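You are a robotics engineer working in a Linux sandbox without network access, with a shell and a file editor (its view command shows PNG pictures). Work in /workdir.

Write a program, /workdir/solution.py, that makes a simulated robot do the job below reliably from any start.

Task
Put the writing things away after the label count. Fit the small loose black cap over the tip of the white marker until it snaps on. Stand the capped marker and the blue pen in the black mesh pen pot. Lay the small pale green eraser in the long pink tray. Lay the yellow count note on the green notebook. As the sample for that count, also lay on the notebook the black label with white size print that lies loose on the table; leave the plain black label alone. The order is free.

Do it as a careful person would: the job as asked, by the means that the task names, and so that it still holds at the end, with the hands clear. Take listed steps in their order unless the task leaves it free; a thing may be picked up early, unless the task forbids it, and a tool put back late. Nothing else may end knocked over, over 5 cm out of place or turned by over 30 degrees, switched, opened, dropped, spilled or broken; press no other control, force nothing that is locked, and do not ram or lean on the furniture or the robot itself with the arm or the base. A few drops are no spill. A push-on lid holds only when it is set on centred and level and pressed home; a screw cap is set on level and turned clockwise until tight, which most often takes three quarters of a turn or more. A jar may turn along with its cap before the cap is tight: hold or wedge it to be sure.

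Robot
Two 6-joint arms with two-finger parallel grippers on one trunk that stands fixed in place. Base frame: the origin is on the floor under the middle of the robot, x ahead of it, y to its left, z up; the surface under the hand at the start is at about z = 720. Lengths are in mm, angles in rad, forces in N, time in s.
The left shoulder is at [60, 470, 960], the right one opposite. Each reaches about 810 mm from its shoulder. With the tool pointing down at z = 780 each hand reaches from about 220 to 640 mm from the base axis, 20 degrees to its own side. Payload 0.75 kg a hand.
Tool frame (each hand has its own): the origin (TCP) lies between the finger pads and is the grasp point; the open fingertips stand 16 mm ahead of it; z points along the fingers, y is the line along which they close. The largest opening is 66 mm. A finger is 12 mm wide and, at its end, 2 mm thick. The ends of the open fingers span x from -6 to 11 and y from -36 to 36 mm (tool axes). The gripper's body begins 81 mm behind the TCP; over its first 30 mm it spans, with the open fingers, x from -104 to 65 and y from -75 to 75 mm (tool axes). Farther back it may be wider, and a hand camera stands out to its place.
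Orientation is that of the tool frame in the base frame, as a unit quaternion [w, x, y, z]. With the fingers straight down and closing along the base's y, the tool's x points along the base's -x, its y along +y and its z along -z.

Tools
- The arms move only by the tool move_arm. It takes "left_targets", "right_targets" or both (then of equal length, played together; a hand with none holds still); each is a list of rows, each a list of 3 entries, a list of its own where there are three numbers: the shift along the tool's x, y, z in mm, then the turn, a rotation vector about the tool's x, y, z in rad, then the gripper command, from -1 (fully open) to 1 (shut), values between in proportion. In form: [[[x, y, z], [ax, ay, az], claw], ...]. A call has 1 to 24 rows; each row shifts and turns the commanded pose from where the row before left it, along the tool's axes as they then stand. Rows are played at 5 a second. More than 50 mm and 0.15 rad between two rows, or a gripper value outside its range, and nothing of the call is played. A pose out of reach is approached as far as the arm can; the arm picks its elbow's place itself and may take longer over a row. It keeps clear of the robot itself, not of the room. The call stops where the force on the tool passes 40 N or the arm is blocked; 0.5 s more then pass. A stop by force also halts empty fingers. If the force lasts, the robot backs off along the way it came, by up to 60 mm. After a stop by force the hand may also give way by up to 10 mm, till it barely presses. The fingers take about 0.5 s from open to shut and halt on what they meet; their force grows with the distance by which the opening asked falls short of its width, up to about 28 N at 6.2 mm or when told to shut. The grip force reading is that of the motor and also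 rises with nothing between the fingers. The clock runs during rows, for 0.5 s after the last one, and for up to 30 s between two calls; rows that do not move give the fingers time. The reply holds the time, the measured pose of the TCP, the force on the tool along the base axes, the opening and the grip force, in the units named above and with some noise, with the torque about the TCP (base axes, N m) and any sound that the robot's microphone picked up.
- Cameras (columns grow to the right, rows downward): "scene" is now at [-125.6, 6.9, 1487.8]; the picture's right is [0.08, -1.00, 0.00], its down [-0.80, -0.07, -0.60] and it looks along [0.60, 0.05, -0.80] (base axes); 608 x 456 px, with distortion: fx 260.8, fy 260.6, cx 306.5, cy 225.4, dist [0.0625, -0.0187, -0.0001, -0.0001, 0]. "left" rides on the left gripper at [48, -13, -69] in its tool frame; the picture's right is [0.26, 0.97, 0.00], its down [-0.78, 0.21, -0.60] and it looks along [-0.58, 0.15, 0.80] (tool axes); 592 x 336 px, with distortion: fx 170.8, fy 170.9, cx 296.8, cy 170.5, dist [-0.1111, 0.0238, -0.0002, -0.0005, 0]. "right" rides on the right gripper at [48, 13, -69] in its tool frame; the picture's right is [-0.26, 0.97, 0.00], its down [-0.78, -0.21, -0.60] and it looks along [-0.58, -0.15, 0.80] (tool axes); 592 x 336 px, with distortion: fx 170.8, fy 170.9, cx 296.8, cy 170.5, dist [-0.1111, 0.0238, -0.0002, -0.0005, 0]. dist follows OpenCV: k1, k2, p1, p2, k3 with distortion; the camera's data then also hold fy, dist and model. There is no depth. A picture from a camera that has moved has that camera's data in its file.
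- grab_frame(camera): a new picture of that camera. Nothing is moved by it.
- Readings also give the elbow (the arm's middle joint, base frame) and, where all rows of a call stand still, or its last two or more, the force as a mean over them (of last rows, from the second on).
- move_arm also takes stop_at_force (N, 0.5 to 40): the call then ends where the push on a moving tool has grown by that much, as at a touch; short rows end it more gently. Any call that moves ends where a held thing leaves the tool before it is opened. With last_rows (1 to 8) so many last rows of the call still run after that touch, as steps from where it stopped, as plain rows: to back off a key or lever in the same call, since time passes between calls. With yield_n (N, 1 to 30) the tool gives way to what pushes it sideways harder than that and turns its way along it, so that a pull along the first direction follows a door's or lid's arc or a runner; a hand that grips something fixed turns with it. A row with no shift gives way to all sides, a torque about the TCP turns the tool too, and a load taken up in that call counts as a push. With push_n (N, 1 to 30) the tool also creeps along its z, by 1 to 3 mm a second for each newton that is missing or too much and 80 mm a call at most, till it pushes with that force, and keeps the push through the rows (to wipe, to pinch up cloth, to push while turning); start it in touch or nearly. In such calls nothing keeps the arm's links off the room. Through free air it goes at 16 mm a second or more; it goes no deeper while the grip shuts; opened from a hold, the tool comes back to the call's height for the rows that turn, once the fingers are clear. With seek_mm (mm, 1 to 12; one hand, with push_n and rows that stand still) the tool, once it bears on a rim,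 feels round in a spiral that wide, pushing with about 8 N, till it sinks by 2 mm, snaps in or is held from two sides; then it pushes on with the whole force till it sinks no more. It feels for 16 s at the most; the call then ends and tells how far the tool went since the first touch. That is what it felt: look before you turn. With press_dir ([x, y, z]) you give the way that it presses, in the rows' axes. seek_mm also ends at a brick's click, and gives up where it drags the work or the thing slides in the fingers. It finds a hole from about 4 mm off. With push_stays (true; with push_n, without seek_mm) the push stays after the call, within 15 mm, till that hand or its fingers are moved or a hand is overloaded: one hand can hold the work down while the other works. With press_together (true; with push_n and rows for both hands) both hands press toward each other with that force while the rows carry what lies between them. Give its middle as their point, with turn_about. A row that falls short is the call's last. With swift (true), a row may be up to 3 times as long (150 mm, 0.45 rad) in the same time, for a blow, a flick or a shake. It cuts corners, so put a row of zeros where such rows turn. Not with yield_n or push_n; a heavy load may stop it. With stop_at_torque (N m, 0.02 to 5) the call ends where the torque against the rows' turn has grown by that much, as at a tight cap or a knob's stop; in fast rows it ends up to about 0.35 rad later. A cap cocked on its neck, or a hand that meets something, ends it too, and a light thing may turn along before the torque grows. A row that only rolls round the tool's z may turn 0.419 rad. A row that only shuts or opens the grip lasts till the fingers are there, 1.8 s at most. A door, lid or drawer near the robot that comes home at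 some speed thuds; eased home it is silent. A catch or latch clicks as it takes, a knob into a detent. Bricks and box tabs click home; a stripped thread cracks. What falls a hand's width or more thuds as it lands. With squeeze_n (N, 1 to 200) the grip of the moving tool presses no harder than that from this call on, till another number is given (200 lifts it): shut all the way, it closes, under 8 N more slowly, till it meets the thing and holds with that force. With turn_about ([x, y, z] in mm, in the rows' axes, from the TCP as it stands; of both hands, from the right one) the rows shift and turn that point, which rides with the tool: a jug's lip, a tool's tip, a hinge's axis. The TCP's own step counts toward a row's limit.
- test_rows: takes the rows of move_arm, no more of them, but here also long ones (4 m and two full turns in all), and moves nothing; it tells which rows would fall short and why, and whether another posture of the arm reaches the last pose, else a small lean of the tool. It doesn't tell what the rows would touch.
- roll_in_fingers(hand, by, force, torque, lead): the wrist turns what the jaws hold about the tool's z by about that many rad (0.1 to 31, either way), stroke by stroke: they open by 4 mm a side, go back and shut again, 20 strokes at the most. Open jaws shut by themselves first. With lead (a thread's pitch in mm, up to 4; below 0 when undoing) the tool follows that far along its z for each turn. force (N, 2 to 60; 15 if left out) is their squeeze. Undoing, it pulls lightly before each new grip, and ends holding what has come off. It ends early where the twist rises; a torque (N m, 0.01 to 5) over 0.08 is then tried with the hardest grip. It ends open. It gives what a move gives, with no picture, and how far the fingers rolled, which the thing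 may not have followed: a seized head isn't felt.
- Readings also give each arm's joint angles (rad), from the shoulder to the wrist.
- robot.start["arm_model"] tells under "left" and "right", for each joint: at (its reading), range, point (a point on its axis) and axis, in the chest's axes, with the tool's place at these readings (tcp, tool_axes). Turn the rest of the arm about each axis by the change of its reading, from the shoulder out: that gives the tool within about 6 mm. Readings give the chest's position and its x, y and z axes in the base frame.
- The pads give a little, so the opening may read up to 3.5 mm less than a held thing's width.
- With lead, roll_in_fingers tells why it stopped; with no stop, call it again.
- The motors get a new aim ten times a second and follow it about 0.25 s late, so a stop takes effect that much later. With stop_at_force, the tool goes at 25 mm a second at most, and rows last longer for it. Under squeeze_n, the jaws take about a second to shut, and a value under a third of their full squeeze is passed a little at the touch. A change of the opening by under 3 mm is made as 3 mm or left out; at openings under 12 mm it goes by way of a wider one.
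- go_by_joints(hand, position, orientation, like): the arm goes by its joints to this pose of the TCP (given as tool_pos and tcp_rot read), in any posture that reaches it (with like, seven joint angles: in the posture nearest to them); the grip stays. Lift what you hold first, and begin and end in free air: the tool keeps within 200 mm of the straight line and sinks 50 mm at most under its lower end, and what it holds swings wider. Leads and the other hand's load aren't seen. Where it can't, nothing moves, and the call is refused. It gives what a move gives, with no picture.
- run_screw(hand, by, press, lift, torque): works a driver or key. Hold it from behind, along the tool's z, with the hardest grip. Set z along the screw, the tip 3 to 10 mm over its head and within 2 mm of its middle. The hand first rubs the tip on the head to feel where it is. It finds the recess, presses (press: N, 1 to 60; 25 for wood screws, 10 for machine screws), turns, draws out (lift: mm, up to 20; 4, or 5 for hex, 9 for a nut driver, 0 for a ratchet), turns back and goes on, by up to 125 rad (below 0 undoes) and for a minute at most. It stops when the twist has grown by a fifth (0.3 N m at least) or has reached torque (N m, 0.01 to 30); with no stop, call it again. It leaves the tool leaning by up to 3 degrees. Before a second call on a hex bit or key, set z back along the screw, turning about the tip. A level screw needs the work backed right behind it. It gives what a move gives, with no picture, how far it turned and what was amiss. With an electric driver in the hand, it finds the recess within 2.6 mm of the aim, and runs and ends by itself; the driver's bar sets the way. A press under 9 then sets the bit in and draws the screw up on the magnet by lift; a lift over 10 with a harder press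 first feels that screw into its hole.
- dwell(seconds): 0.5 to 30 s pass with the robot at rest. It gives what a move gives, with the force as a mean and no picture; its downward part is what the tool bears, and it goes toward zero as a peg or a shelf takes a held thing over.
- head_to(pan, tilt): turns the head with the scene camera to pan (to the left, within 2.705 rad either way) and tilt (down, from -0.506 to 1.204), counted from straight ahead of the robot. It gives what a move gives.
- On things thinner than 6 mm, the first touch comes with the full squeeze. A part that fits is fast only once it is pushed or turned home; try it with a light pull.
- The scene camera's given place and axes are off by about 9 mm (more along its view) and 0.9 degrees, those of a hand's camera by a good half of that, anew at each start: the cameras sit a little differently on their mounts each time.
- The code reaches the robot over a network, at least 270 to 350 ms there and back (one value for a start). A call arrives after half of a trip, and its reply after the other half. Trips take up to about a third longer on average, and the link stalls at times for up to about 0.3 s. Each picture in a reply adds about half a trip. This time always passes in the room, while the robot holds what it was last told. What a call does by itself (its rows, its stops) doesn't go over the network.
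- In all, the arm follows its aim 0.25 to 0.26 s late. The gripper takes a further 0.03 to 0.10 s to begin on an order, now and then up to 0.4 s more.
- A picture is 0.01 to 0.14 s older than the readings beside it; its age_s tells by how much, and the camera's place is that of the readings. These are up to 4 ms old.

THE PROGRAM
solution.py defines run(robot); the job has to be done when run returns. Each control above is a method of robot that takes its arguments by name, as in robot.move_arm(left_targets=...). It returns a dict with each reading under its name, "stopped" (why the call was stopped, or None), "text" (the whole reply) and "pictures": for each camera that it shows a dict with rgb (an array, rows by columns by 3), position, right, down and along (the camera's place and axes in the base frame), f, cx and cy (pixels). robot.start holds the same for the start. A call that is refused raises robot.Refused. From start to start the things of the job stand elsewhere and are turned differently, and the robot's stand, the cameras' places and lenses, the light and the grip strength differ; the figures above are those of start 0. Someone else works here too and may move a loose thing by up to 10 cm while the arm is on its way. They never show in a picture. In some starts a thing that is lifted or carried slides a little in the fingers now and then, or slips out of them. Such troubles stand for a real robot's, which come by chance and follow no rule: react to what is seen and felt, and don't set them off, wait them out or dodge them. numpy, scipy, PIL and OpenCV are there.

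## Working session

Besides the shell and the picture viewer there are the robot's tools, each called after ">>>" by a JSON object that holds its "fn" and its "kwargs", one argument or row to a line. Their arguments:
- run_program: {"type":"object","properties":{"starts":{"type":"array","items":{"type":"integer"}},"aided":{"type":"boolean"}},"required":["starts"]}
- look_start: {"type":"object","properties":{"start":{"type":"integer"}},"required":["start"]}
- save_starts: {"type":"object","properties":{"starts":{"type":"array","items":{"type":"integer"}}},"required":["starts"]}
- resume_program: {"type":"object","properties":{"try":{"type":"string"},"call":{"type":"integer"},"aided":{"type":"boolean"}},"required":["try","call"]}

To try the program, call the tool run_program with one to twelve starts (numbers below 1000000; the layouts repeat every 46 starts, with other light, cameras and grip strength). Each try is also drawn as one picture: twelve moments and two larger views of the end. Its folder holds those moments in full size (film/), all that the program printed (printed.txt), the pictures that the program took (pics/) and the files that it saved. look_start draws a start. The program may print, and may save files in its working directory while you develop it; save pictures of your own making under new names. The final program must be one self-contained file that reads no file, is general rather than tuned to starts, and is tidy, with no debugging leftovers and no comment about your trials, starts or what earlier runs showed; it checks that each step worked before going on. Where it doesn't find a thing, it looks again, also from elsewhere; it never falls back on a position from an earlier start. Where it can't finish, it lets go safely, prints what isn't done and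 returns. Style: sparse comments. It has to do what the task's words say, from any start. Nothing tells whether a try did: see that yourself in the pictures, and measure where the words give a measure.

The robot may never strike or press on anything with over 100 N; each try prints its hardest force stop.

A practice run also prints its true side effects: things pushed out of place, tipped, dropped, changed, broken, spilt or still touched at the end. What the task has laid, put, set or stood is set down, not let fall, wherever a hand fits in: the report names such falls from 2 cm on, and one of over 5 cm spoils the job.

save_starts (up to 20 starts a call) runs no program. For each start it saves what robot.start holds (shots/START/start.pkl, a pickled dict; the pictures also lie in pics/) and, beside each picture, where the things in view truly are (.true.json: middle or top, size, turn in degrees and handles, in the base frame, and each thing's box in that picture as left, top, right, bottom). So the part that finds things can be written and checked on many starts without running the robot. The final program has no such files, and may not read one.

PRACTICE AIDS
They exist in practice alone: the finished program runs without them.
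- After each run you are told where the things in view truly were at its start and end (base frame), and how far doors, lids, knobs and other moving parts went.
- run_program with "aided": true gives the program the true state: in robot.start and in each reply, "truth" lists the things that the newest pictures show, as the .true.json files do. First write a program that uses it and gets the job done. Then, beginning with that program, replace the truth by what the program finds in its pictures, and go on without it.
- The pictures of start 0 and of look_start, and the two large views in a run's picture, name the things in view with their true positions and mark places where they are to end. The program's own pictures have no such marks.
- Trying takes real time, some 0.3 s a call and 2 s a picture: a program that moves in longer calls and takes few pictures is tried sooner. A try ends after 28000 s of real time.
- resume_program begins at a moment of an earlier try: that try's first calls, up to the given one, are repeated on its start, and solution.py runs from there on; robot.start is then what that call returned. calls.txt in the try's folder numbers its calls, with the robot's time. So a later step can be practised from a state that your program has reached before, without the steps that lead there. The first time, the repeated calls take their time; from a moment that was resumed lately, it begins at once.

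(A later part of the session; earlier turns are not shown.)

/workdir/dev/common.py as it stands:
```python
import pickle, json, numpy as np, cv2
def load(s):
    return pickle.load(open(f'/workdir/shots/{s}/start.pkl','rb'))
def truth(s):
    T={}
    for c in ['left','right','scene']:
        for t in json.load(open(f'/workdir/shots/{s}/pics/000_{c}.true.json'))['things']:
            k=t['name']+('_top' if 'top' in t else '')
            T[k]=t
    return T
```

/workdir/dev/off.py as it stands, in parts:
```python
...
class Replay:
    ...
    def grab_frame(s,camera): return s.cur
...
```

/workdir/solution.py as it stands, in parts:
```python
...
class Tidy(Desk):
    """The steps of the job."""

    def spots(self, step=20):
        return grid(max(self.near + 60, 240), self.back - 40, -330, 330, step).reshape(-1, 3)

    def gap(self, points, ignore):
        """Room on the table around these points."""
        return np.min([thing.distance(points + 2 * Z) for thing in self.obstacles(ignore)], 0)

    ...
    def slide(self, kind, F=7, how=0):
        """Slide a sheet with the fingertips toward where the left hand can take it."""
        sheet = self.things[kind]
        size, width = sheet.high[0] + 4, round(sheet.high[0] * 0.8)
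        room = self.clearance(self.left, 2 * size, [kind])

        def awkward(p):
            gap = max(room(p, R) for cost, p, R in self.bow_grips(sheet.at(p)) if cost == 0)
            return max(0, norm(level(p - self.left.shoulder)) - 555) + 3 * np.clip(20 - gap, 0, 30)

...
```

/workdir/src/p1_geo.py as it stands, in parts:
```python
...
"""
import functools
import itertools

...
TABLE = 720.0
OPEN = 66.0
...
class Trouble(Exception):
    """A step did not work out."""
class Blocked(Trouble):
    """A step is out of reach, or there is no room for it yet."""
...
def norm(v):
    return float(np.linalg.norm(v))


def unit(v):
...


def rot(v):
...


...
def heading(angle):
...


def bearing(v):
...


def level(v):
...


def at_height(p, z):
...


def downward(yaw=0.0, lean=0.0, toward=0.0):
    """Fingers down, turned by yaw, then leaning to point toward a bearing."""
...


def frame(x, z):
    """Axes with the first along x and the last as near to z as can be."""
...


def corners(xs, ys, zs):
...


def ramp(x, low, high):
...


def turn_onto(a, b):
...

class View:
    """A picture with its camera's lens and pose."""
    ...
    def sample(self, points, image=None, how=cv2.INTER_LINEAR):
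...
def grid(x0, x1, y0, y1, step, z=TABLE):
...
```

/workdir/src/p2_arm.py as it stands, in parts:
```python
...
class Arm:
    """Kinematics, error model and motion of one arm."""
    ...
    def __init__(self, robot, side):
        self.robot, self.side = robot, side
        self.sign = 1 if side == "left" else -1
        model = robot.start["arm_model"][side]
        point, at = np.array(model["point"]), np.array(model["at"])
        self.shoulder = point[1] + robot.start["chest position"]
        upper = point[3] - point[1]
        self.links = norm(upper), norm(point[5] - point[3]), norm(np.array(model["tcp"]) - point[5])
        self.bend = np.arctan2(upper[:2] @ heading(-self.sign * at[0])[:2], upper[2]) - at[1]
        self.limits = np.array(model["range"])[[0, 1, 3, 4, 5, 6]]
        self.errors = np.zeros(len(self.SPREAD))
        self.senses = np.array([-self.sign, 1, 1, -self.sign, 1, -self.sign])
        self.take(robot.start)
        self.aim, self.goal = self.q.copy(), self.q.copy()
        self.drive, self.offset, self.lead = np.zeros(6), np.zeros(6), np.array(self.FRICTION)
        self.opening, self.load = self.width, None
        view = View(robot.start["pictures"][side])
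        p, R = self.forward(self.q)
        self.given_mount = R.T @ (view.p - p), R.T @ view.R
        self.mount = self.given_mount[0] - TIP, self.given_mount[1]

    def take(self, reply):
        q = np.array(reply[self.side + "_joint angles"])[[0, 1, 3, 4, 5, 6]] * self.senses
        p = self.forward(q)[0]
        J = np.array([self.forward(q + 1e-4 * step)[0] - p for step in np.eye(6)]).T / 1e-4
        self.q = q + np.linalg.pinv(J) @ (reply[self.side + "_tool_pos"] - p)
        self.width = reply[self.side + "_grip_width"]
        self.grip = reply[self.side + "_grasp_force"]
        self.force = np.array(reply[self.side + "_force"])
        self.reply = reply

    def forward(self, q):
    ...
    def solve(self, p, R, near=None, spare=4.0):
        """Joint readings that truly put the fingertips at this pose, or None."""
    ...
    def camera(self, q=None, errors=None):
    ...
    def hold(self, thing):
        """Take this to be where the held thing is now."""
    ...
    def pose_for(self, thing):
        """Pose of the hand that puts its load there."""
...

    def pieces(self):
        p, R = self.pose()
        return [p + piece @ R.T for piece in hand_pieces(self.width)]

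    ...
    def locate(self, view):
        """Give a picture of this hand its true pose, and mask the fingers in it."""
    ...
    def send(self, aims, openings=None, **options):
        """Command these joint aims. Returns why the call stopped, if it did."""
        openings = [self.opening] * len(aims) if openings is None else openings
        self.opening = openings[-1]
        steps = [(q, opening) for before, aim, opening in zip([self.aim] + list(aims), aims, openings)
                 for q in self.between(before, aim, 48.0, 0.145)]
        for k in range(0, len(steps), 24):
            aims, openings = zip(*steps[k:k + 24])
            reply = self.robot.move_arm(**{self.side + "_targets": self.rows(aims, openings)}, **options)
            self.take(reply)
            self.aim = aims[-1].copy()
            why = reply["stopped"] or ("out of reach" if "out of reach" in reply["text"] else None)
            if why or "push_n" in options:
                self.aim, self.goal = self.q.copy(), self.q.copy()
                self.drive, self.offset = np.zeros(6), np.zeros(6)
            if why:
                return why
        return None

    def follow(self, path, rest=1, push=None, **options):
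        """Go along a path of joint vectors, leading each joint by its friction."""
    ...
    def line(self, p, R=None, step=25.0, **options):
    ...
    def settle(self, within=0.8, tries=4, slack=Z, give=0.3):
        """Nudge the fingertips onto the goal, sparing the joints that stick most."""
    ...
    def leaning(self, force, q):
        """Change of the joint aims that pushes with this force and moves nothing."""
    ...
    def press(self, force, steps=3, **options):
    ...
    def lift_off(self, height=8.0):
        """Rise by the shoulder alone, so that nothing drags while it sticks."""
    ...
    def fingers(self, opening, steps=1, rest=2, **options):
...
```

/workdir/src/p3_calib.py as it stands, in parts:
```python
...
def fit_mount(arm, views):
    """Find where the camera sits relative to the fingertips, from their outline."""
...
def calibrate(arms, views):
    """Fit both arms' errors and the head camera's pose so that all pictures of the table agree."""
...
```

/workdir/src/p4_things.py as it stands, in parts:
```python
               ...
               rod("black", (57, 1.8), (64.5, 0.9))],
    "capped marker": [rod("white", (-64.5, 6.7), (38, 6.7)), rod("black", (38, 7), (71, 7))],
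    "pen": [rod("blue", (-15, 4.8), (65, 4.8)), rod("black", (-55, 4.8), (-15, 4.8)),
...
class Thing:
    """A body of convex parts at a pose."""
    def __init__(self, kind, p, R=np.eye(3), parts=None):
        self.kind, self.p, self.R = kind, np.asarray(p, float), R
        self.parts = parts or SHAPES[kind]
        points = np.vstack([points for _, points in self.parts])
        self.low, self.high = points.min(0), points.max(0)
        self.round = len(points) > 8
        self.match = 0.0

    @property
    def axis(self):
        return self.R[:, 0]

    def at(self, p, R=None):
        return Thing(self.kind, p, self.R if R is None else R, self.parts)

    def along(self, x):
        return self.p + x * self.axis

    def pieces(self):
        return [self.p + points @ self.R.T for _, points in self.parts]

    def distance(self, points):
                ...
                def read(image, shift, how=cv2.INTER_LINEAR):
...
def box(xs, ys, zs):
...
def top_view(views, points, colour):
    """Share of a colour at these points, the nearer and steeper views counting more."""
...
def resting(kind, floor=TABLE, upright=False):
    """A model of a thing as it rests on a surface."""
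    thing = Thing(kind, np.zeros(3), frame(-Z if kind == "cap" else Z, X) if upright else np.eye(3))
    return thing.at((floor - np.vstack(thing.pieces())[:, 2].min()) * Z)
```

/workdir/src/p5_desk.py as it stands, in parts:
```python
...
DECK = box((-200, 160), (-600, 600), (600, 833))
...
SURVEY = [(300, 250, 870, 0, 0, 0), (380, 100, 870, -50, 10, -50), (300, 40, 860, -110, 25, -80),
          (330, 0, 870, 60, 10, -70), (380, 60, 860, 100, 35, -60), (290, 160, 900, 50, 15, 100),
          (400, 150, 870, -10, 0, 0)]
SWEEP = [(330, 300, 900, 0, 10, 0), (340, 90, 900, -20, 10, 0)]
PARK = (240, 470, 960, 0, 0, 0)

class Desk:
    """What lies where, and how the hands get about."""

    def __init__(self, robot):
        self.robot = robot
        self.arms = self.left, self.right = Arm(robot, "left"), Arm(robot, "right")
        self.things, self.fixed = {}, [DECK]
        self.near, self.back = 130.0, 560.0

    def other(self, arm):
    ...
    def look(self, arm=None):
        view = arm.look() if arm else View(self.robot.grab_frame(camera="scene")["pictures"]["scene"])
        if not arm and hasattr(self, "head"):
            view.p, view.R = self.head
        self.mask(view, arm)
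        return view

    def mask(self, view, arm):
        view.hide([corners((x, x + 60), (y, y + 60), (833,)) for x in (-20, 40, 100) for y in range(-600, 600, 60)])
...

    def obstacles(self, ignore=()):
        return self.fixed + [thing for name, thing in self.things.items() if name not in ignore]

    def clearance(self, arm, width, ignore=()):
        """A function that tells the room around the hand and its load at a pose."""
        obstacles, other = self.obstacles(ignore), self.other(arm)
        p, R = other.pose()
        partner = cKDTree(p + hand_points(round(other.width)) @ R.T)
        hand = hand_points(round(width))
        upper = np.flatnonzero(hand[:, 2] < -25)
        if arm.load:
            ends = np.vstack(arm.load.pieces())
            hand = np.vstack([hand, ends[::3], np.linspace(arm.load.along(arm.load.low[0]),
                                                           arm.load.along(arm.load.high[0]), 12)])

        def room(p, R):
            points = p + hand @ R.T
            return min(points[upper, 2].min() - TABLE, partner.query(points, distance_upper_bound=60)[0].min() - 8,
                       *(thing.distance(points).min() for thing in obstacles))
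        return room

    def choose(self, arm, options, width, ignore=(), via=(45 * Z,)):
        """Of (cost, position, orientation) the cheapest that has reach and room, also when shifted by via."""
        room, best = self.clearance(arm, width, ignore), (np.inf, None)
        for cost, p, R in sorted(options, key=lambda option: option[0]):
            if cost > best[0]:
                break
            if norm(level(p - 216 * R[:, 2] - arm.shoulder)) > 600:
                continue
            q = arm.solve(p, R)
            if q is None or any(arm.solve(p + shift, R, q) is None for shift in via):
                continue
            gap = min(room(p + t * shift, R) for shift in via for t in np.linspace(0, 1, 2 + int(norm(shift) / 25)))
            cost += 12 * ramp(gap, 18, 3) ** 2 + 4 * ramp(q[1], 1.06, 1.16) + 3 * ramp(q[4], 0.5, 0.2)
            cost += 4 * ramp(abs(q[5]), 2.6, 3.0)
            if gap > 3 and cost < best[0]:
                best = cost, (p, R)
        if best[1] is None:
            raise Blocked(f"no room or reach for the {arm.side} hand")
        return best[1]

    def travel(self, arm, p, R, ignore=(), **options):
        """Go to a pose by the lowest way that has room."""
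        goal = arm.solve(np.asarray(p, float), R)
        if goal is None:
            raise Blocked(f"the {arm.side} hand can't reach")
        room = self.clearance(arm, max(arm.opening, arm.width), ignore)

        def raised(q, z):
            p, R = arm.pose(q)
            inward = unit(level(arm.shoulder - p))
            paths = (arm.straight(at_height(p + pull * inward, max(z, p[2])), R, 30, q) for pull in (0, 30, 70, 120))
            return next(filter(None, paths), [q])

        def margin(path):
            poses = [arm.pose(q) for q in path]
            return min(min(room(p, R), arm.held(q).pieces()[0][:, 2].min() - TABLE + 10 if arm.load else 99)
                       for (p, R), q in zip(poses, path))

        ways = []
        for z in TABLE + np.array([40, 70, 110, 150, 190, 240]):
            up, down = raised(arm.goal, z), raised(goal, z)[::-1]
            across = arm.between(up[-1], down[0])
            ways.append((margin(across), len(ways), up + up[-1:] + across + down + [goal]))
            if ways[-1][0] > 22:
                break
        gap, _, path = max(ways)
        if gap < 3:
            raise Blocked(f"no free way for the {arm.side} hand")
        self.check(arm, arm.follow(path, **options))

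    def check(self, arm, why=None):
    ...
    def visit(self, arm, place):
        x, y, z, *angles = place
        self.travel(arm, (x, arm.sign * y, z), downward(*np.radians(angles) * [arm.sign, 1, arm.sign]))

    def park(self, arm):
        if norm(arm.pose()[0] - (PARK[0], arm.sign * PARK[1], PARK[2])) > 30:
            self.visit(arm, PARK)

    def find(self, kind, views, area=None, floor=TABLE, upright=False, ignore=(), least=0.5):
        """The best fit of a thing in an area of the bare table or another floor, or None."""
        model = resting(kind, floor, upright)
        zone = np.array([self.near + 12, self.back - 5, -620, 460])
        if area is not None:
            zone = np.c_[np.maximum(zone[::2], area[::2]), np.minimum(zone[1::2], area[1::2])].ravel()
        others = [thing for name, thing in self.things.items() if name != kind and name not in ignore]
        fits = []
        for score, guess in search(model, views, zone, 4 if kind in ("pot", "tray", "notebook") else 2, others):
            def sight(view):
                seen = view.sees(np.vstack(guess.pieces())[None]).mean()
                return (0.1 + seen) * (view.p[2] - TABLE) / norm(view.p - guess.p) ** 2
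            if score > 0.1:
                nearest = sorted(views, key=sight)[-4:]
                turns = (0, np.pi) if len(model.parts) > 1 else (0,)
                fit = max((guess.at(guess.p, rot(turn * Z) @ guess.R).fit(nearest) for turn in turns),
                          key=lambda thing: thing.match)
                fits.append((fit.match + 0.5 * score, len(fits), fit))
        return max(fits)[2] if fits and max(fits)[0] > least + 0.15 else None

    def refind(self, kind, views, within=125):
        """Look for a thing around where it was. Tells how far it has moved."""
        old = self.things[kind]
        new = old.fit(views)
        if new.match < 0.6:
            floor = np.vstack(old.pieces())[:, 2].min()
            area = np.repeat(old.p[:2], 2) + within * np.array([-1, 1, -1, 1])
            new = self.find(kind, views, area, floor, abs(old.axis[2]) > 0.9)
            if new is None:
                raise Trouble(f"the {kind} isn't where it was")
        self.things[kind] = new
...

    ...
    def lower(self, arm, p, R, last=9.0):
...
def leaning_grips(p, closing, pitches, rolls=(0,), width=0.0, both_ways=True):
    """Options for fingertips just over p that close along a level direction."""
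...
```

```bash
cd /workdir
python3 - <<'E'
s=open('src/p4_things.py').read()
s=s.replace('frame(-Z if kind == "cap" else Z, X) if upright','frame(Z, X) if upright')
s=s.replace('''    def pieces(self):
        return [self.p''','''    @property
    def bottom(self):
        return float(np.vstack(self.pieces())[:, 2].min())

    def pieces(self):
        return [self.p''')
s=s.replace("thing.at((floor - np.vstack(thing.pieces())[:, 2].min()) * Z)","thing.at((floor - thing.bottom) * Z)")
open('src/p4_things.py','w').write(s)

s=open('src/p2_arm.py').read()
s=s.replace('''        self.force = np.array(reply[self.side + "_force"])
''','''        self.force = np.array(reply[self.side + "_force"])
        self.snapped |= "heard: snap" in reply["text"]
''').replace('''        self.take(robot.start)
''','''        self.snapped = False
        self.take(robot.start)
''')
open('src/p2_arm.py','w').write(s)

s=open('src/p5_desk.py').read()
s=s.replace('''        self.near, self.back = 130.0, 560.0
''','''        self.near = self.back = self.head = None
''').replace('if not arm and hasattr(self, "head"):','if not arm and self.head:')
s=s.replace("arm.held(q).pieces()[0][:, 2].min() - TABLE","arm.held(q).bottom - TABLE").replace("[40, 70, 110, 150, 190, 240]","[40, 70, 110, 150, 190, 240, 290]")
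s=s.replace('''            floor = np.vstack(old.pieces())[:, 2].min()
            area = np.repeat(old.p[:2], 2) + within * np.array([-1, 1, -1, 1])
            new = self.find(kind, views, area, floor, abs(old.axis[2]) > 0.9)
''','''            new = self.find(kind, views, around(old.p, within), old.bottom, abs(old.axis[2]) > 0.9)
''')
s=s.replace("self.back - 5, -620","self.back + 50, -620")
s=s.replace("others = [thing for name, thing in self.things.items() if name != kind and name not in ignore]",
 'others = [thing for name, thing in self.things.items() if name not in (kind, "note", *ignore)]')
s=s.replace('''    def obstacles(self''','''    def survey(self):
        """Calibrate on the table, and learn where it ends and where the clutter begins."""
        views = []
        for arm in self.arms:
            arm.opening = OPEN
            arm.follow(arm.between(arm.goal, arm.solve(np.multiply(PARK[:3], (1, arm.sign, 1)), downward())))
        for arm in self.arms:
            arm.take(self.robot.head_to(pan=0.0, tilt=0.98) if arm is self.left else self.left.reply)
        views.append(View(self.robot.grab_frame(camera="scene")["pictures"]["scene"]))
        self.mask(views[0], None)
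        for arm in self.arms:
            own = []
            for place in SURVEY + [PARK]:
                arm.follow(arm.between(arm.goal, arm.solve(*station(arm, place))), rest=2)
                own += [arm.look()] * (place is not PARK)
            fit_mount(arm, own)
            for view in own:
                arm.locate(view)
                self.mask(view, arm)
            views += own
        calibrate(self.arms, views)
        self.head = views[0].p, views[0].R
        self.measure(views)
        return views

    def measure(self, views):
        points = grid(120, 720, -520, 200, 4)
        wood = np.median(top_view(views, points, "wood"), 1) > 0.5
        _, labels, stats, _ = cv2.connectedComponentsWithStats(np.uint8(top_view(views, points, "teal") > 0.5))
        if len(stats) < 2 or not wood.any():
            raise Trouble("the table wasn't recognised")
        mat = points[labels == 1 + stats[1:, 4].argmax()]
        self.near, self.back = points[wood.argmax(), 0, 0], np.percentile(mat[:, 0], 2)
        bags = (-900, np.percentile(mat[:, 1], 98) - 40)
        self.fixed += [box((self.back + 10, 1100), (-900, 500), (TABLE, TABLE + 74)),
                       box((self.back + 35, 1100), bags, (TABLE, TABLE + 105)),
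                       box((self.back + 110, 1100), bags, (TABLE, TABLE + 280))]

    def obstacles(self''')
s=s.replace('''        x, y, z, *angles = place
        self.travel(arm, (x, arm.sign * y, z), downward(*np.radians(angles) * [arm.sign, 1, arm.sign]))
''','''        self.travel(arm, *station(arm, place))
''').replace("(PARK[0], arm.sign * PARK[1], PARK[2])","station(arm, PARK)[0]").replace("arm.solve(np.multiply(PARK[:3], (1, arm.sign, 1)), downward())","arm.solve(*station(arm, PARK))")
s=s.replace('''class Desk:''','''def station(arm, place):
    mirror = np.array([1, arm.sign, 1, arm.sign, 1, arm.sign])
    return (mirror * place)[:3].astype(float), downward(*np.radians(mirror * place)[3:])


def around(p, within):
    return np.repeat(p[:2], 2) + within * np.array([-1, 1, -1, 1])


class Desk:''')
open('src/p5_desk.py','w').write(s)
E
cat > src/p6_jobs.py <<'E'
# ---------------------------------------------------------------- the jobs

FIXTURES = ("notebook", "tray", "pot")
SHEETS = {"note": 37.0, "label": 19.5}  # the opening that bows each just enough to hold it
ROUND = np.radians(np.arange(0, 360, 30))
SEAT = 54.5  # the middle of the fitted cap, along the marker


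class Tidy(Desk):
    """The steps of the job."""

    def __init__(self, robot):
        super().__init__(robot)
        self.done, self.capped, self.printed = set(), False, False
        self.rested, self.sweeps = {}, 0

    # -------- taking stock

    def take_stock(self, views=None):
        """Find everything afresh, and note what is where it belongs."""
        views = views or self.sweep()
        before, self.things, self.done = self.things, {}, set()
        held = [arm.load.kind for arm in self.arms if arm.load]
        for kind in FIXTURES:
            self.note(kind, self.find(kind, views, upright=kind == "pot", least=0.4) or before.get(kind))
        for kind in ("pen", "capped marker" if self.capped else "marker", "note", "cap", "eraser", "label"):
            if kind in held or kind == "cap" and self.capped:
                continue
            thing = self.put_away(kind, views)
            if thing:
                self.done.add(kind)
            self.note(kind, thing or self.loose(kind, views))

    def note(self, kind, thing):
        if thing:
            self.things[kind] = thing

    def sweep(self):
        views, self.sweeps = [], self.sweeps + 1
        for arm in self.arms:
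            self.park(arm)
        views.append(self.look())
        for arm in self.arms:
            for place in SWEEP:
                turn = (0, 70, -70)[self.sweeps % 3]
                with contextlib.suppress(Blocked):
                    self.visit(arm, np.add(place, (0, 0, 0, turn, 0, 0)))
                    views.append(self.look(arm))
            self.park(arm)
        return views

    def loose(self, kind, views):
        found = [self.find(kind, views)]
        if kind == "cap":
            found.append(self.find(kind, views, upright=True))
        if not any(found) and "notebook" in self.things:
            found.append(self.on_notebook(kind, views))
        return max(filter(None, found), key=lambda thing: thing.match + 0.1 * thing.axis[2], default=None)

    def put_away(self, kind, views):
        """The thing, if the views show it where it belongs."""
        if kind in ("pen", "capped marker") and "pot" in self.things:
            return self.in_pot(kind, views)
        if kind == "eraser" and "tray" in self.things:
            tray = self.things["tray"]
            thing = self.find(kind, views, around(tray.p, 215), TABLE + 4, ignore=["tray"])
            return thing if thing and np.all(abs((thing.p - tray.p) @ tray.R)[:2] < tray.high[:2] - 7) else None
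        if kind in SHEETS and "notebook" in self.things:
            return self.on_notebook(kind, views, Thing(kind, Z).high[0])

    def on_notebook(self, kind, views, margin=0.0):
        book = self.things["notebook"]
        thing = self.find(kind, views, around(book.p, 125), book.bottom + 13, ignore=["notebook"])
        return thing if thing and np.all(abs((thing.p - book.p) @ book.R)[:2] < book.high[:2] - margin) else None

    def in_pot(self, kind, views):
        pot, model = self.things["pot"], Thing(kind, Z)
        colour, part = model.parts[0]
        feet = [at_height(pot.p, TABLE + 4) + r * heading(a) for r in (9, 19, 29) for a in ROUND]
        tops = [at_height(pot.p, TABLE + 98) + r * heading(a + b) for r in (14, 31) for a in ROUND for b in (0, 0.26)]
        feet, tops = np.array(list(itertools.product(feet, tops))).transpose(1, 0, 2)
        axes = (tops - feet) / np.linalg.norm(tops - feet, axis=1)[:, None]
        places = np.linspace(part[:, 0].min() + 15, part[:, 0].max(), 12) - model.low[0]
        score = top_view(views, feet[:, None] + places[:, None] * axes[:, None], colour).mean(1)
        k = score.argmax()
        return model.at(feet[k] - model.low[0] * axes[k], frame(axes[k], X)) if score[k] > 0.45 else None

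    def need(self, *kinds):
        for kind in kinds:
            if kind not in self.things:
                raise Trouble(f"the {kind} wasn't found")
        return self.things[kinds[0]]

    def confirm(self, kind, arm):
        thing = self.put_away(kind, [self.look(arm)])
        if not thing:
            raise Trouble(f"the {kind} isn't seen where it was put")
        self.things[kind] = thing
        self.done.add(kind)

    # -------- picking up and setting down

    def holding(self, arm):
        if arm.load.kind not in SHEETS:
            return 4.5 < arm.width < 27
        p, R = arm.pose()
        view = arm.look()
        view.clear[:] = 1
        between = p + corners((-4, 0, 4), (-3, 0, 3), (-4, -8))[None] @ R.T
        return top_view([view], between, arm.load.parts[0][0]).mean() > 0.5

    def pick(self, arm, kind, grips, width=34):
        self.choose(arm, grips(self.need(kind)), width, [kind])
        self.make_way(arm)
        p, R = self.approach(arm, kind, grips, width)
        self.lower(arm, p, R)
        if kind in SHEETS:
            arm.press(-6 * Z)
            arm.fingers(SHEETS[kind], steps=4)
        else:
            arm.fingers(0)
        thing = self.things.pop(kind)
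        self.rested[kind] = thing.R
        arm.hold(thing)
        if kind not in SHEETS:
            arm.load = arm.load.at(arm.load.p * [1, 0, 1], turn_onto(arm.load.axis, unit(
                arm.load.axis * ([1, 0, 1] if abs(arm.load.axis[1]) < 0.7 else [0, 1, 0]))) @ arm.load.R)
        arm.lift_off()
        self.check(arm, arm.line(p + 30 * Z, R, step=10))
        if not self.holding(arm):
            raise Trouble(f"the {kind} wasn't gripped")

    def make_way(self, arm):
        self.park(self.other(arm))

    def release_width(self, arm):
        return 2 * arm.load.high[0] + 8 if arm.load.kind in SHEETS else min(arm.width + 11, OPEN)

    def set_down(self, arm, targets, onto=None, rise=35.0):
        """Carry the load to the best of some targets, look at what it goes onto, and let it go there."""
        def options():
            for cost, target in targets():
                p, R = arm.pose_for(target)
                yield cost + 6 * np.arccos(-R[2, 2]), p, R

        kind, width = arm.load.kind, self.release_width(arm)
        for _ in range(4):
            p, R = self.choose(arm, options(), width, [onto], [rise * Z])
            self.travel(arm, p + rise * Z, R)
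            if onto is None:
                break
            old, load = self.things[onto], arm.load
            views = [self.look(arm)]
            if not self.holding(arm):
                raise Trouble(f"the {kind} slipped out")
            moved = self.refind(onto, views)
            if onto == "pot":
                self.sight_load(arm, views)
            if moved < (25 if onto == "notebook" else 8):
                p, R = arm.pose_for(load.at(p + R @ load.p + self.things[onto].p - old.p, R @ load.R))
                break
        else:
            raise Trouble(f"the {onto} keeps moving")
        if onto == "pot":
            self.check(arm, arm.line(p + 104 * Z, R, step=12))
            arm.settle(1.5)
        self.check(arm, arm.line(p + 9 * Z, R, step=14))
        arm.settle(1.5, tries=2)
        self.check(arm, arm.line(p, R, step=4, push=0 * Z))
        self.things[kind], arm.load = arm.held(), None
        arm.fingers(width, steps=3)
        arm.lift_off()
        arm.line(p + 55 * Z, R, step=14)

    def sight_load(self, arm, views, loose=1.0):
        """See how the load really sits in the fingers."""
        p, R = arm.pose()
        thing = arm.held()
        grip = thing.along((p - thing.p) @ thing.axis)
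        freedom = [np.r_[size * R[:, k], 0, 0, 0] for k, size in enumerate((3.0, 0.7 * loose, 3.0))]
        freedom += [size * np.r_[np.cross(R[:, k], thing.p - grip), R[:, k]]
                    for k, size in enumerate((0.025 * loose, 0.12, 0.025 * loose))]
        guesses = [thing.at(grip + rot(turn * R[:, 1]) @ (thing.p - grip), rot(turn * R[:, 1]) @ thing.R)
                   for turn in (0, -0.15, 0.15)]
        fit = max((guess.fit(views, np.array(freedom), (9, 6, 4, 2.5)) for guess in guesses),
                  key=lambda fit: fit.match - 0.15 * norm(fit.axis - thing.axis))
        if fit.match > 0.3:
            arm.hold(fit)
        return fit.match

    def spots(self, step=20):
        return grid(max(self.near + 60, 240), self.back - 40, -330, 330, step).reshape(-1, 3)

    def gap(self, points, ignore=()):
        """Room on the table around these points."""
        return np.min([thing.distance(points + 2 * Z) for thing in self.obstacles(ignore)], 0)

    def lay_down(self, arm, for_arm=None):
        """Set the load on a free part of the table, within easy reach of an arm."""
        kind, for_arm = arm.load.kind, for_arm or arm
        model = arm.load.at(np.zeros(3), self.rested[kind])
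        spots = self.spots()

        def targets():
            for turn in ROUND:
                thing = model.at(spots[0], rot(turn * Z) @ model.R)
                ends = np.linspace(-1, 1, 7)[:, None, None] * thing.high[0] * level(thing.axis)
                gaps = self.gap(spots + ends).min(0)
                far = np.linalg.norm(spots - at_height(for_arm.shoulder, TABLE), axis=1)
                costs = 8 * ramp(gaps, 50, 15) + 0.15 * np.maximum(far - 530, 0) + 5 * ramp(spots[:, 0], 300, 240)
                costs += 0.005 * np.linalg.norm(spots - arm.pose()[0], axis=1) + 1 - np.cos(turn)
                for k in np.flatnonzero(gaps > 12):
                    yield costs[k], thing.at(spots[k] + (0.5 - model.bottom) * Z)
        self.set_down(arm, targets)

    def cross_grips(self, thing, places=(0,), pitches=(0, 10, -10, 20, -20, 30, -30)):
        for place in places:
            p = at_height(thing.along(place), thing.bottom + 1.7)
            for cost, p, R in leaning_grips(p, thing.R[:, 1], pitches, (0, 8, -8), 20):
                yield cost + 0.08 * abs(place), p, R

    def fetch(self, arm, kind, grips):
        """Pick a thing up; if that is too awkward, one hand first moves it to a better place."""
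        for _ in range(2):
            with contextlib.suppress(Blocked):
                return self.pick(arm, kind, grips)
            thing = self.need(kind)
            places = np.linspace(-0.45, 0.45, 5) * thing.high[0]
            for mover in sorted(self.arms, key=lambda arm: norm(thing.p - arm.shoulder)):
                with contextlib.suppress(Blocked):
                    if not mover.load:
                        self.pick(mover, kind, self.cap_grips if kind == "cap" else
                                  lambda thing: self.cross_grips(thing, places))
                        break
            else:
                break
            self.lay_down(mover, arm)
        self.pick(arm, kind, grips)

    # -------- eraser

    def eraser(self):
        def grips(eraser):
            yield from self.cross_grips(eraser)
            for cost, p, R in self.cross_grips(eraser.at(eraser.p, rot(np.pi / 2 * Z) @ eraser.R)):
                yield cost + 6, p, R

        def targets():
            tray = self.things["tray"]
            for place, turn in itertools.product(np.arange(-180, 181, 20), ROUND):
                R = rot((bearing(tray.axis) - bearing(self.rested["eraser"][:, 0]) + turn) * Z) @ self.rested["eraser"]
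                p = at_height(tray.along(place), TABLE + 8.5)
                yield 3 * abs(np.sin(turn)) + 0.003 * norm(p - self.right.pose()[0]), self.right.load.at(p, R)

        self.need("eraser", "tray")
        self.fetch(self.right, "eraser", grips)
        self.set_down(self.right, targets, "tray")
        self.confirm("eraser", self.right)

    # -------- note and label

    def bow_grips(self, sheet):
        for k in range(2 if sheet.kind == "note" else 1):
            yield from leaning_grips(at_height(sheet.p, sheet.bottom + 2), sheet.R[:, k], (0, 7, -7, 14, -14))

    def approach(self, arm, kind, *args, **options):
        pose = super().approach(arm, kind, *args, **options)
        if kind == "label" and not self.printed:
            label = self.things.pop(kind)
            face = label.p + grid(-11, 11.5, -4.5, 5, 0.5, 0) @ label.R.T
            blue = self.last_view.sample(face, self.last_view.light)[..., 2]
            self.printed = np.percentile(blue, 97) > 1.35 * np.median(blue)
            if not self.printed:
                self.leave.append(label)
                raise Trouble("this label is the plain one")
            self.things[kind] = label
        return pose

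    def slide(self, kind):
        """Slide a sheet with the fingertips toward where the left hand can take it."""
        sheet = self.things[kind]
        size, width = sheet.high[0] + 4, round(sheet.high[0] * 0.8)
        room = self.clearance(self.left, 2 * size, [kind], alone=True)

        def awkward(p):
            gap = max(room(p, R) for cost, p, R in self.bow_grips(sheet.at(p)) if cost == 0)
            return max(0, norm(level(p - self.left.shoulder)) - 550) + 3 * np.clip(25 - gap, 0, 35)

        def touches(sheet):
            for yaw, lean in itertools.product(ROUND, (0, 10, 20, 30, -10, -20, -30)):
                p, closing = at_height(sheet.p, TABLE + 2.5), rot(yaw * Z) @ sheet.axis
                for cost, p, R in leaning_grips(p, closing, [lean], both_ways=False):
                    yield cost + abs(np.sin(yaw)), p, R

        goals = self.spots()
        goals = goals[np.linalg.norm(goals - sheet.p, axis=1) < 260]
        ways = np.linspace(at_height(sheet.p, TABLE), goals, 20)[3:]
        goals = goals[self.gap(ways, [kind]).min(0) > min(size + 8, self.gap(sheet.p, [kind]) - 2)]
        now = awkward(sheet.p)
        ranked = sorted((awkward(p) + 0.08 * norm(p - sheet.p), k) for k, p in enumerate(goals))
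        arms = sorted(self.arms, key=lambda arm: norm(sheet.p - arm.shoulder))
        for (cost, k), arm in itertools.product(ranked[:12] + ranked[12::5], arms):
            shift = level(goals[k] - sheet.p)
            if cost > now - 8:
                break
            try:
                self.choose(arm, touches(sheet), width, [kind], (42 * Z, shift), alone=True)
            except Blocked:
                continue
            self.make_way(arm)
            p, R = self.approach(arm, kind, touches, width, via=[shift])
            if norm(self.things[kind].p - sheet.p) < 10:
                self.lower(arm, p, R)
                arm.press(-7 * Z)
                self.check(arm, arm.line(p + shift - Z, R, step=9, push=-7 * Z))
                self.things[kind] = self.things[kind].at(self.things[kind].p + level(arm.pose()[0] - p))
                arm.lift_off()
                arm.line(p + shift + 42 * Z, R)
                self.refind(kind, [self.look(arm)])
            return
        raise Blocked(f"there is no way to slide the {kind}")

    def sheet(self, kind):
        def targets():
            book, load = self.things["notebook"], self.left.load
            for x, y in itertools.product(np.arange(-36, 37, 18), np.arange(-60, 61, 20)):
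                p = at_height(book.p + book.R @ [x, y, 0], book.bottom + 13 + 1.3)
                apart = self.gap(p, [kind, "notebook"]) - load.high[0]
                for turn in ROUND * (apart > 10):
                    yield (0.02 * np.hypot(x, y) + 8 * ramp(apart, 30, 10) + 1 - np.cos(turn) + 99 * (apart <= 10),
                           load.at(p, rot(turn * Z) @ self.rested[kind]))

        width = 2 * self.need(kind, "notebook").high[0] + 7
        for _ in range(5):
            with contextlib.suppress(Blocked):
                self.pick(self.left, kind, self.bow_grips, width)
                break
            self.slide(kind)
        else:
            raise Trouble(f"the {kind} didn't slide")
        self.set_down(self.left, targets, "notebook")
        self.confirm(kind, self.left)

    # -------- marker and pen

    def offering_grips(self, stick):
        """Grips that leave the stick's front end free and in sight of the hand's camera."""
        for back in (46, 56, 66):
            for cost, p, R in self.cross_grips(stick, [stick.high[0] - back], (0, 10, -10, 20, -20)):
                if R[:, 0] @ stick.axis > 0:
                    yield cost + 0.2 * (back - 46) - 4 * R[:, 2] @ stick.axis, p, R

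    def cap_grips(self, cap):
        if abs(cap.axis[2]) < 0.9:
            yield from self.cross_grips(cap, pitches=(0, 10, -10, 20, -20))
            return
        for yaw, pitch, roll in itertools.product(ROUND, (0, 8, -8, 16, -16, 24, -24), (0, 6, -6)):
            for cost, p, R in leaning_grips(cap.p, heading(yaw), [pitch], [roll], both_ways=False):
                yield cost + 5 * np.cos(yaw) ** 2, cap.p + 1.5 * Z, R

    def right_poses(self, place):
        """Poses of the right hand with its load on the axis of the left hand's stick."""
        stick, across = self.left.held(), self.left.pose()[1][:, 2]
        for roll in np.r_[ROUND, ROUND + 0.26]:
            p, R = self.right.pose_for(self.right.load.at(stick.along(place), stick.R @ rot(roll * X)))
            if R[2, 2] < -0.45:
                yield 5 * (1 - abs(R[:, 1] @ across)) + 2 * R[2, 2], p, R

    def meet(self, place, width):
        """Hold the stick out, and bring the right hand's load onto its axis short of a place."""
        left, right = self.arms
        if abs(right.load.axis[2]) > 0.7:
            axes = [rot(turn * Z) @ unit([0, -1, up]) for turn in (0, 0.4, -0.4) for up in (1.0, 1.4)]
        else:
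            axes = [rot(turn * Z) @ unit([way, 0, 0.1]) for turn in (0, 0.3, -0.3) for way in (1, -1)]
        x = (self.near + self.back) / 2 - 20
        for (dx, y, z), axis in itertools.product(((0, 20, 855), (0, 70, 885), (40, 20, 900), (-30, -20, 930)), axes):
            end = np.array([max(x, 320) + dx, y, z])
            options = []
            for roll in np.r_[ROUND, ROUND + 0.26]:
                p, R = left.pose_for(left.load.at(end - left.load.high[0] * axis, frame(axis, Z) @ rot(roll * X)))
                if R[2, 2] < -0.4:
                    options.append((4 * norm(R[:, 2] - unit([0, -1, -1])), p, R))
            with contextlib.suppress(Blocked):
                self.make_way(left)
                self.travel(left, *self.choose(left, options, OPEN * 0.6, via=[-20 * axis]))
                left.settle(2.0, tries=1)
                self.sight_load(left, [self.look(left)])
                axis = left.held().axis
                p, R = self.choose(right, self.right_poses(place), width, via=[80 * axis], bare=True)
                self.travel(right, p + 80 * axis, R)
                return
        raise Blocked("the hands find no place to meet")

    def line_up(self, place, step=12.0, **options):
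        """Put the right hand's load on the stick's axis at a place, keeping its roll."""
        stick, load = self.left.held(), self.right.held(self.right.goal)
        p, R = self.right.pose_for(load.at(stick.along(place), turn_onto(load.axis, stick.axis) @ load.R))
        self.check(self.right, self.right.line(p, R, step=step, **options))

    def apart(self):
        """Where the right hand's load is: along the stick, and off its axis."""
        stick, load = self.left.held(), self.right.held()
        offset = stick.R.T @ (load.along(load.low[0]) - stick.p)
        return offset[0] - load.low[0], norm(offset[1:])

    def press_together(self, force, neutral):
        rows = {}
        for arm, aim, sign in zip(self.arms, neutral, (1, -1)):
            aims = list(np.linspace(arm.aim, aim + arm.leaning(sign * force, aim), 4)[[1, 2, 3, 3]])
            rows[arm.side + "_targets"], arm.aim = arm.rows(aims, [arm.opening] * 4), aims[-1]
        reply = self.robot.move_arm(**rows)
        for arm in self.arms:
            arm.take(reply)
            if reply["stopped"]:
                arm.resync()
        self.check(self.right, reply["stopped"])

    def push_cap_home(self):
        left, right = self.arms
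        self.line_up(SEAT + 39)
        for _ in range(3):
            right.settle(0.6, slack=left.held().axis)
            views = [self.look(arm) for arm in self.arms]
            for arm in self.arms:
                if self.sight_load(arm, views, loose=2.0) < 0.2 or not self.holding(arm):
                    raise Trouble(f"the {arm.load.kind} isn't seen in the fingers")
            log("apart", self.apart())
            if self.apart()[1] < 1.0:
                break
            self.line_up(SEAT + 39, step=4)
        self.line_up(SEAT + 27, step=4)
        right.settle(0.6, slack=left.held().axis)
        right.snapped = False
        for place in (SEAT + 14, SEAT + 2):
            self.line_up(place, step=4, push=0 * Z)
            left.take(right.reply)
            log("in", self.apart())
        neutral, axis = [arm.aim.copy() for arm in self.arms], left.held().axis
        for force in range(4, 33, 3):
            depth = self.apart()[0] - SEAT
            if right.snapped or depth < -9 or depth > 8 and force > 8:
                break
            self.press_together(force * axis, neutral)
            log("push", force, self.apart(), right.snapped)
        self.press_together(0 * axis, neutral)
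        if not right.snapped:
            before = self.apart()[0]
            self.line_up(before + 16, step=3, push=0 * Z)
            left.take(right.reply)
            if self.apart()[0] - before > 5:
                self.line_up(SEAT + 55)
                return False
        return True

    def cap_marker(self):
        left, right = self.arms
        self.need("marker", "cap")
        self.fetch(left, "marker", self.offering_grips)
        self.fetch(right, "cap", self.cap_grips)
        for attempt in range(4):
            if attempt == 0 or abs(right.load.axis[2]) < 0.7:
                self.meet(SEAT, right.width)
            if self.push_cap_home():
                break
            if abs(right.load.axis[2]) < 0.7:  # it was lying, so either end may be the open one
                right.load = right.load.at(right.load.p, right.load.R @ rot(np.pi * Z))
        else:
            raise Trouble("the cap doesn't snap on")
        self.capped, self.rested["capped marker"] = True, self.rested["marker"]
        left.load = Thing("capped marker", left.load.p, left.load.R)
        if abs(right.load.axis[2]) > 0.9:
            right.hold(left.held())
            self.withdraw(left)
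        else:
            self.withdraw(right)

    def withdraw(self, arm):
        """Let go of what the other hand holds too."""
        arm.load = None
        arm.fingers(40)
        arm.resync()
        p, R = arm.pose()
        self.check(arm, arm.line(p - 60 * R[:, 2], R, step=12))

    def hand_over(self):
        """The right hand takes the stick by its front end, in line with the fingers."""
        left, right = self.arms
        right.load, right.opening = left.load.at((left.load.high[0] - 20) * Z, frame(-Z, X)), 34
        try:
            self.meet(0, 34)
            self.line_up(34)
            right.settle(1.0, slack=left.held().axis)
            if self.sight_load(left, [self.look(arm) for arm in self.arms], loose=2.0) < 0.2:
                raise Trouble(f"the {left.load.kind} isn't seen in the fingers")
            self.line_up(0, step=8)
            right.settle(0.8, slack=left.held().axis)
            right.fingers(0)
            left.take(right.reply)
            if not self.holding(right) or not self.holding(left):
                raise Trouble(f"the {left.load.kind} wasn't handed over")
        except (Trouble, self.robot.Refused):
            self.withdraw(right)
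            raise
        right.hold(left.held())
        self.withdraw(left)

    def stick(self, kind):
        left, right = self.arms

        def targets():
            pot, load = self.things["pot"], right.load
            others = [self.things[name] for name in self.done & {"pen", "capped marker"}]
            for way, roll in itertools.product(map(heading, ROUND), ROUND):
                axis = unit(Z + 0.13 * way)
                thing = load.at(at_height(pot.p, TABLE + 3) + 12 * way - load.low[0] * axis, frame(axis, way) @ rot(roll * X))
                shaft = np.linspace(thing.along(load.low[0]), thing.along(load.high[0]), 8)
                yield sum(30 * ramp(other.distance(shaft).min(), 30, 5) + 5 * way @ unit(level(other.axis))
                          for other in others), thing

        self.need("pot")
        if kind == "marker" and not self.capped:
            self.cap_marker()
        kind = "capped marker" if kind == "marker" else kind
        if not right.load:
            if not left.load:
                self.fetch(left, kind, self.offering_grips)
            self.hand_over()
        self.sight_load(right, [self.look(arm) for arm in self.arms])
        self.make_way(right)
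        self.set_down(right, targets, "pot", rise=150)
        self.confirm(kind, right)

    # -------- the whole job

    def recover(self):
        """Free both hands and bring them clear."""
        for arm in self.arms[::-1]:
            with contextlib.suppress(Trouble, self.robot.Refused):
                arm.resync()
                if arm.load and not self.holding(arm):
                    arm.load = None
                if not arm.load:
                    arm.fingers(max(arm.width, 30))
                if arm.pose()[0][2] < TABLE + 30:
                    arm.lift_off()
                    arm.line(arm.pose()[0] + 35 * Z)
        for arm in self.arms[::-1]:
            with contextlib.suppress(Trouble, self.robot.Refused):
                if arm.load:
                    self.lay_down(arm)

    def left_to_do(self):
        return [job for job in ("eraser", "label", "marker", "pen", "note")
                if {"marker": "capped marker"}.get(job, job) not in self.done]

    def work(self):
        failures = collections.Counter()
        self.take_stock(self.survey())
        while self.left_to_do():
            job = min(self.left_to_do(), key=lambda job: failures[job] // 2)
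            if self.right.load:
                job = self.right.load.kind.split()[-1]
            if failures[job] >= 10:
                break
            log("job", job)
            try:
                self.eraser() if job == "eraser" else self.sheet(job) if job in SHEETS else self.stick(job)
                if not self.left_to_do():
                    self.take_stock()
                    failures.update(self.left_to_do())
            except (Trouble, self.robot.Refused) as trouble:
                print(f"{job}: {trouble}")
                failures[job] += 2 if isinstance(trouble, Blocked) else 1
                busy = any(arm.load for arm in self.arms)
                self.recover()
                if busy or failures[job] > 2 or not isinstance(trouble, Blocked):
                    self.take_stock()


def log(*words):
    pass


def run(robot):
    tidy = Tidy(robot)
    try:
        tidy.work()
    except (Trouble, robot.Refused) as trouble:
        print("Stopped:", trouble)
    tidy.recover()
    for arm in tidy.arms:
        with contextlib.suppress(Trouble, robot.Refused):
            tidy.park(arm)
    print("Not done: " + ", ".join(tidy.left_to_do()) if tidy.left_to_do() else "Everything is put away.")


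E
python3 - <<'E'
s=open('/workdir/src/p1_geo.py').read()
s=s.replace("import functools\n","import collections\nimport contextlib\nimport functools\n")
open('/workdir/src/p1_geo.py','w').write(s)
s=open('/workdir/src/p2_arm.py').read()
s=s.replace('''            if why or "push_n" in options:
                self.aim, self.goal = self.q.copy(), self.q.copy()
                self.drive, self.offset = np.zeros(6), np.zeros(6)
            if why:
                return why
        return None
''','''            if why:
                self.aim, self.drive = self.q.copy(), np.zeros(6)
                self.resync()
                return why
        return None

    def resync(self):
        """Plan on from where the arm really is."""
        self.goal, self.offset = self.q.copy(), np.clip(self.aim - self.q, *self.lead[::-1])
''')
open('/workdir/src/p2_arm.py','w').write(s)
s=open('/workdir/src/p6_jobs.py').read()
s=s.replace('''            if reply["stopped"]:
                arm.resync()''','''            if reply["stopped"]:
                arm.aim = arm.q.copy()
                arm.resync()''')
s=s.replace("self.choose(arm, grips(self.need(kind)), width, [kind])","self.choose(arm, grips(self.need(kind)), width, [kind], alone=True)")
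open('/workdir/src/p6_jobs.py','w').write(s)
s=open('/workdir/src/p5_desk.py').read()
s=s.replace("self.things, self.fixed = {}, [DECK]","self.things, self.fixed, self.leave = {}, [DECK], []")
s=s.replace('''        self.mask(view, arm)
        return view
''','''        self.mask(view, arm)
        self.last_view = view
        return view
''').replace("self.near = self.back = self.head = None","self.near = self.back = self.head = self.last_view = None")
s=s.replace('others = [thing for name','others = self.leave + [thing for name')
s=s.replace("def clearance(self, arm, width, ignore=()):","def clearance(self, arm, width, ignore=(), alone=False, bare=False):")
s=s.replace("        p, R = other.pose()\n","        p, R = station(other, PARK) if alone else other.pose()\n")
s=s.replace("        if arm.load:\n            ends","        if arm.load and not bare:\n            ends")
s=s.replace("via=(45 * Z,)):","via=(45 * Z,), **how):").replace("room, best = self.clearance(arm, width, ignore), (np.inf, None)","room, best = self.clearance(arm, width, ignore, **how), (np.inf, None)")
open('/workdir/src/p5_desk.py','w').write(s)
E
cat > dev/fake.py <<'E'
"""planning-only dry run on the saved layouts with a perfect robot"""
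from off import *
from common import load,truth
import traceback
NAMES={'marker':'marker pen','pen':'pen','cap':'marker cap','pot':'pen pot','eraser':'eraser','note':'count note','label':'lone size label','notebook':'notebook','tray':'long pink tray'}
class FR:
    class Refused(Exception): pass
    def __init__(s,n): s.start=load(n)
def send(self,aims,openings=None,**o):
    if openings: self.opening=openings[-1]
    self.aim=aims[-1].copy(); self.q=self.goal.copy(); self.width=max(self.opening,12 if self.opening==0 else 0); CNT[0]+=1; CNT[1]+=len(aims)
CNT=[0,0]
Arm.send=send; Arm.take0=Arm.take
Arm.settle=lambda *a,**k:True
Arm.lift_off=lambda *a,**k:None
Arm.FRICTION=np.zeros((2,6)).tolist()
class F(Tidy):
    def look(s,arm=None): return None
    def refind(s,*a,**k): return 0
    def holding(s,a): return True
    def sight_load(s,*a,**k): return 1
    def confirm(s,k,a): s.done.add(k); s.ev.append(k[:4]+'!')
    def take_stock(s,v=None): pass
    def survey(s): pass
    def press_together(s,f,n): s.right.snapped=True
    def slide(s,k): Tidy.slide(s,k); s.ev.append('slide')
    def lay_down(s,a,b=None): Tidy.lay_down(s,a,b); s.ev.append('lay-'+a.side[0])
    def pick(s,a,k,*x): Tidy.pick(s,a,k,*x); s.ev.append(f'{a.side[0]}:{k[:4]}{np.degrees(np.arccos(min(1,-a.pose()[1][2,2]))):.0f}')
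def setup(n,moved=None):
    T=truth(n); r=FR(n); d=F(r); d.ev=[]; d.printed=True
    for a in d.arms: a.take=lambda r:None; a.q=a.goal=a.aim=a.solve(*station(a,PARK))
    ref=None
    for k,off in(('count note',(0,0)),('lone size label',(40,110)),('marker pen',(36,11)),('marker cap',(161,140)),('tape tag',(-83,100))):
        if k in T: ref=np.array(T[k]['centre'][:2])+off; break
    for k,off in(('count note',(0,0)),('lone size label',(40,110)),('marker pen',(36,11)),('marker cap',(161,140))):
        T.setdefault(k,{'centre':[*(ref-off),720],**({'yaw':-90} if 'marker' in k else {})})
    for k,nm in NAMES.items():
        if nm not in T: print('   missing',nm); continue
        t=T[nm]; m=resting(k,upright=k in('cap','pot'))
        d.things[k]=m.at(at_height(t['centre'],m.p[2]),rot(np.radians(t.get('yaw',20)+{'marker':90,'pen':180}.get(k,0))*Z)@m.R)
    d.near=ref[0]-270; d.back=d.near+325; e=ref[1]-190
    d.fixed+=[box((d.back+10,1100),(-900,500),(720,794)),box((d.back+35,1100),(-900,e),(720,825)),box((d.back+110,1100),(-900,e),(720,1000))]
    return d
if __name__=='__main__':
    for n in map(int,sys.argv[1:]):
        d=setup(n); t=time.time(); CNT[:]=0,0
        try: d.work()
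        except Exception as e: traceback.print_exc(limit=-3)
        print(n,*d.ev,'LEFT' if d.left_to_do() else '',*d.left_to_do(),CNT,round(time.time()-t),flush=True)
E
cd dev && python3 fake.py 0 1
```

```text
eraser: no room or reach for the right hand
eraser: no room or reach for the right hand
eraser: no room or reach for the right hand
eraser: no room or reach for the right hand
eraser: no room or reach for the right hand
0 r:eras0 lay-r slide l:labe0 labe! r:mark0 lay-r l:mark0 r:cap0 capp! l:pen0 pen! slide l:note0 note! r:eras0 lay-r r:eras0 lay-r r:eras0 lay-r r:eras0 lay-r LEFT eraser [151, 1293] 11
   missing pen pot
marker: the pot wasn't found
marker: the pot wasn't found
pen: the pot wasn't found
pen: the pot wasn't found
note: there is no way to slide the note
marker: the pot wasn't found
marker: the pot wasn't found
pen: the pot wasn't found
pen: the pot wasn't found
note: there is no way to slide the note
marker: the pot wasn't found
marker: the pot wasn't found
pen: the pot wasn't found
pen: the pot wasn't found
note: there is no way to slide the note
marker: the pot wasn't found
marker: the pot wasn't found
pen: the pot wasn't found
pen: the pot wasn't found
note: there is no way to slide the note
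marker: the pot wasn't found
marker: the pot wasn't found
pen: the pot wasn't found
pen: the pot wasn't found
note: there is no way to slide the note
1 r:eras10 eras! slide l:labe0 labe! LEFT marker pen note [78, 424] 83
```

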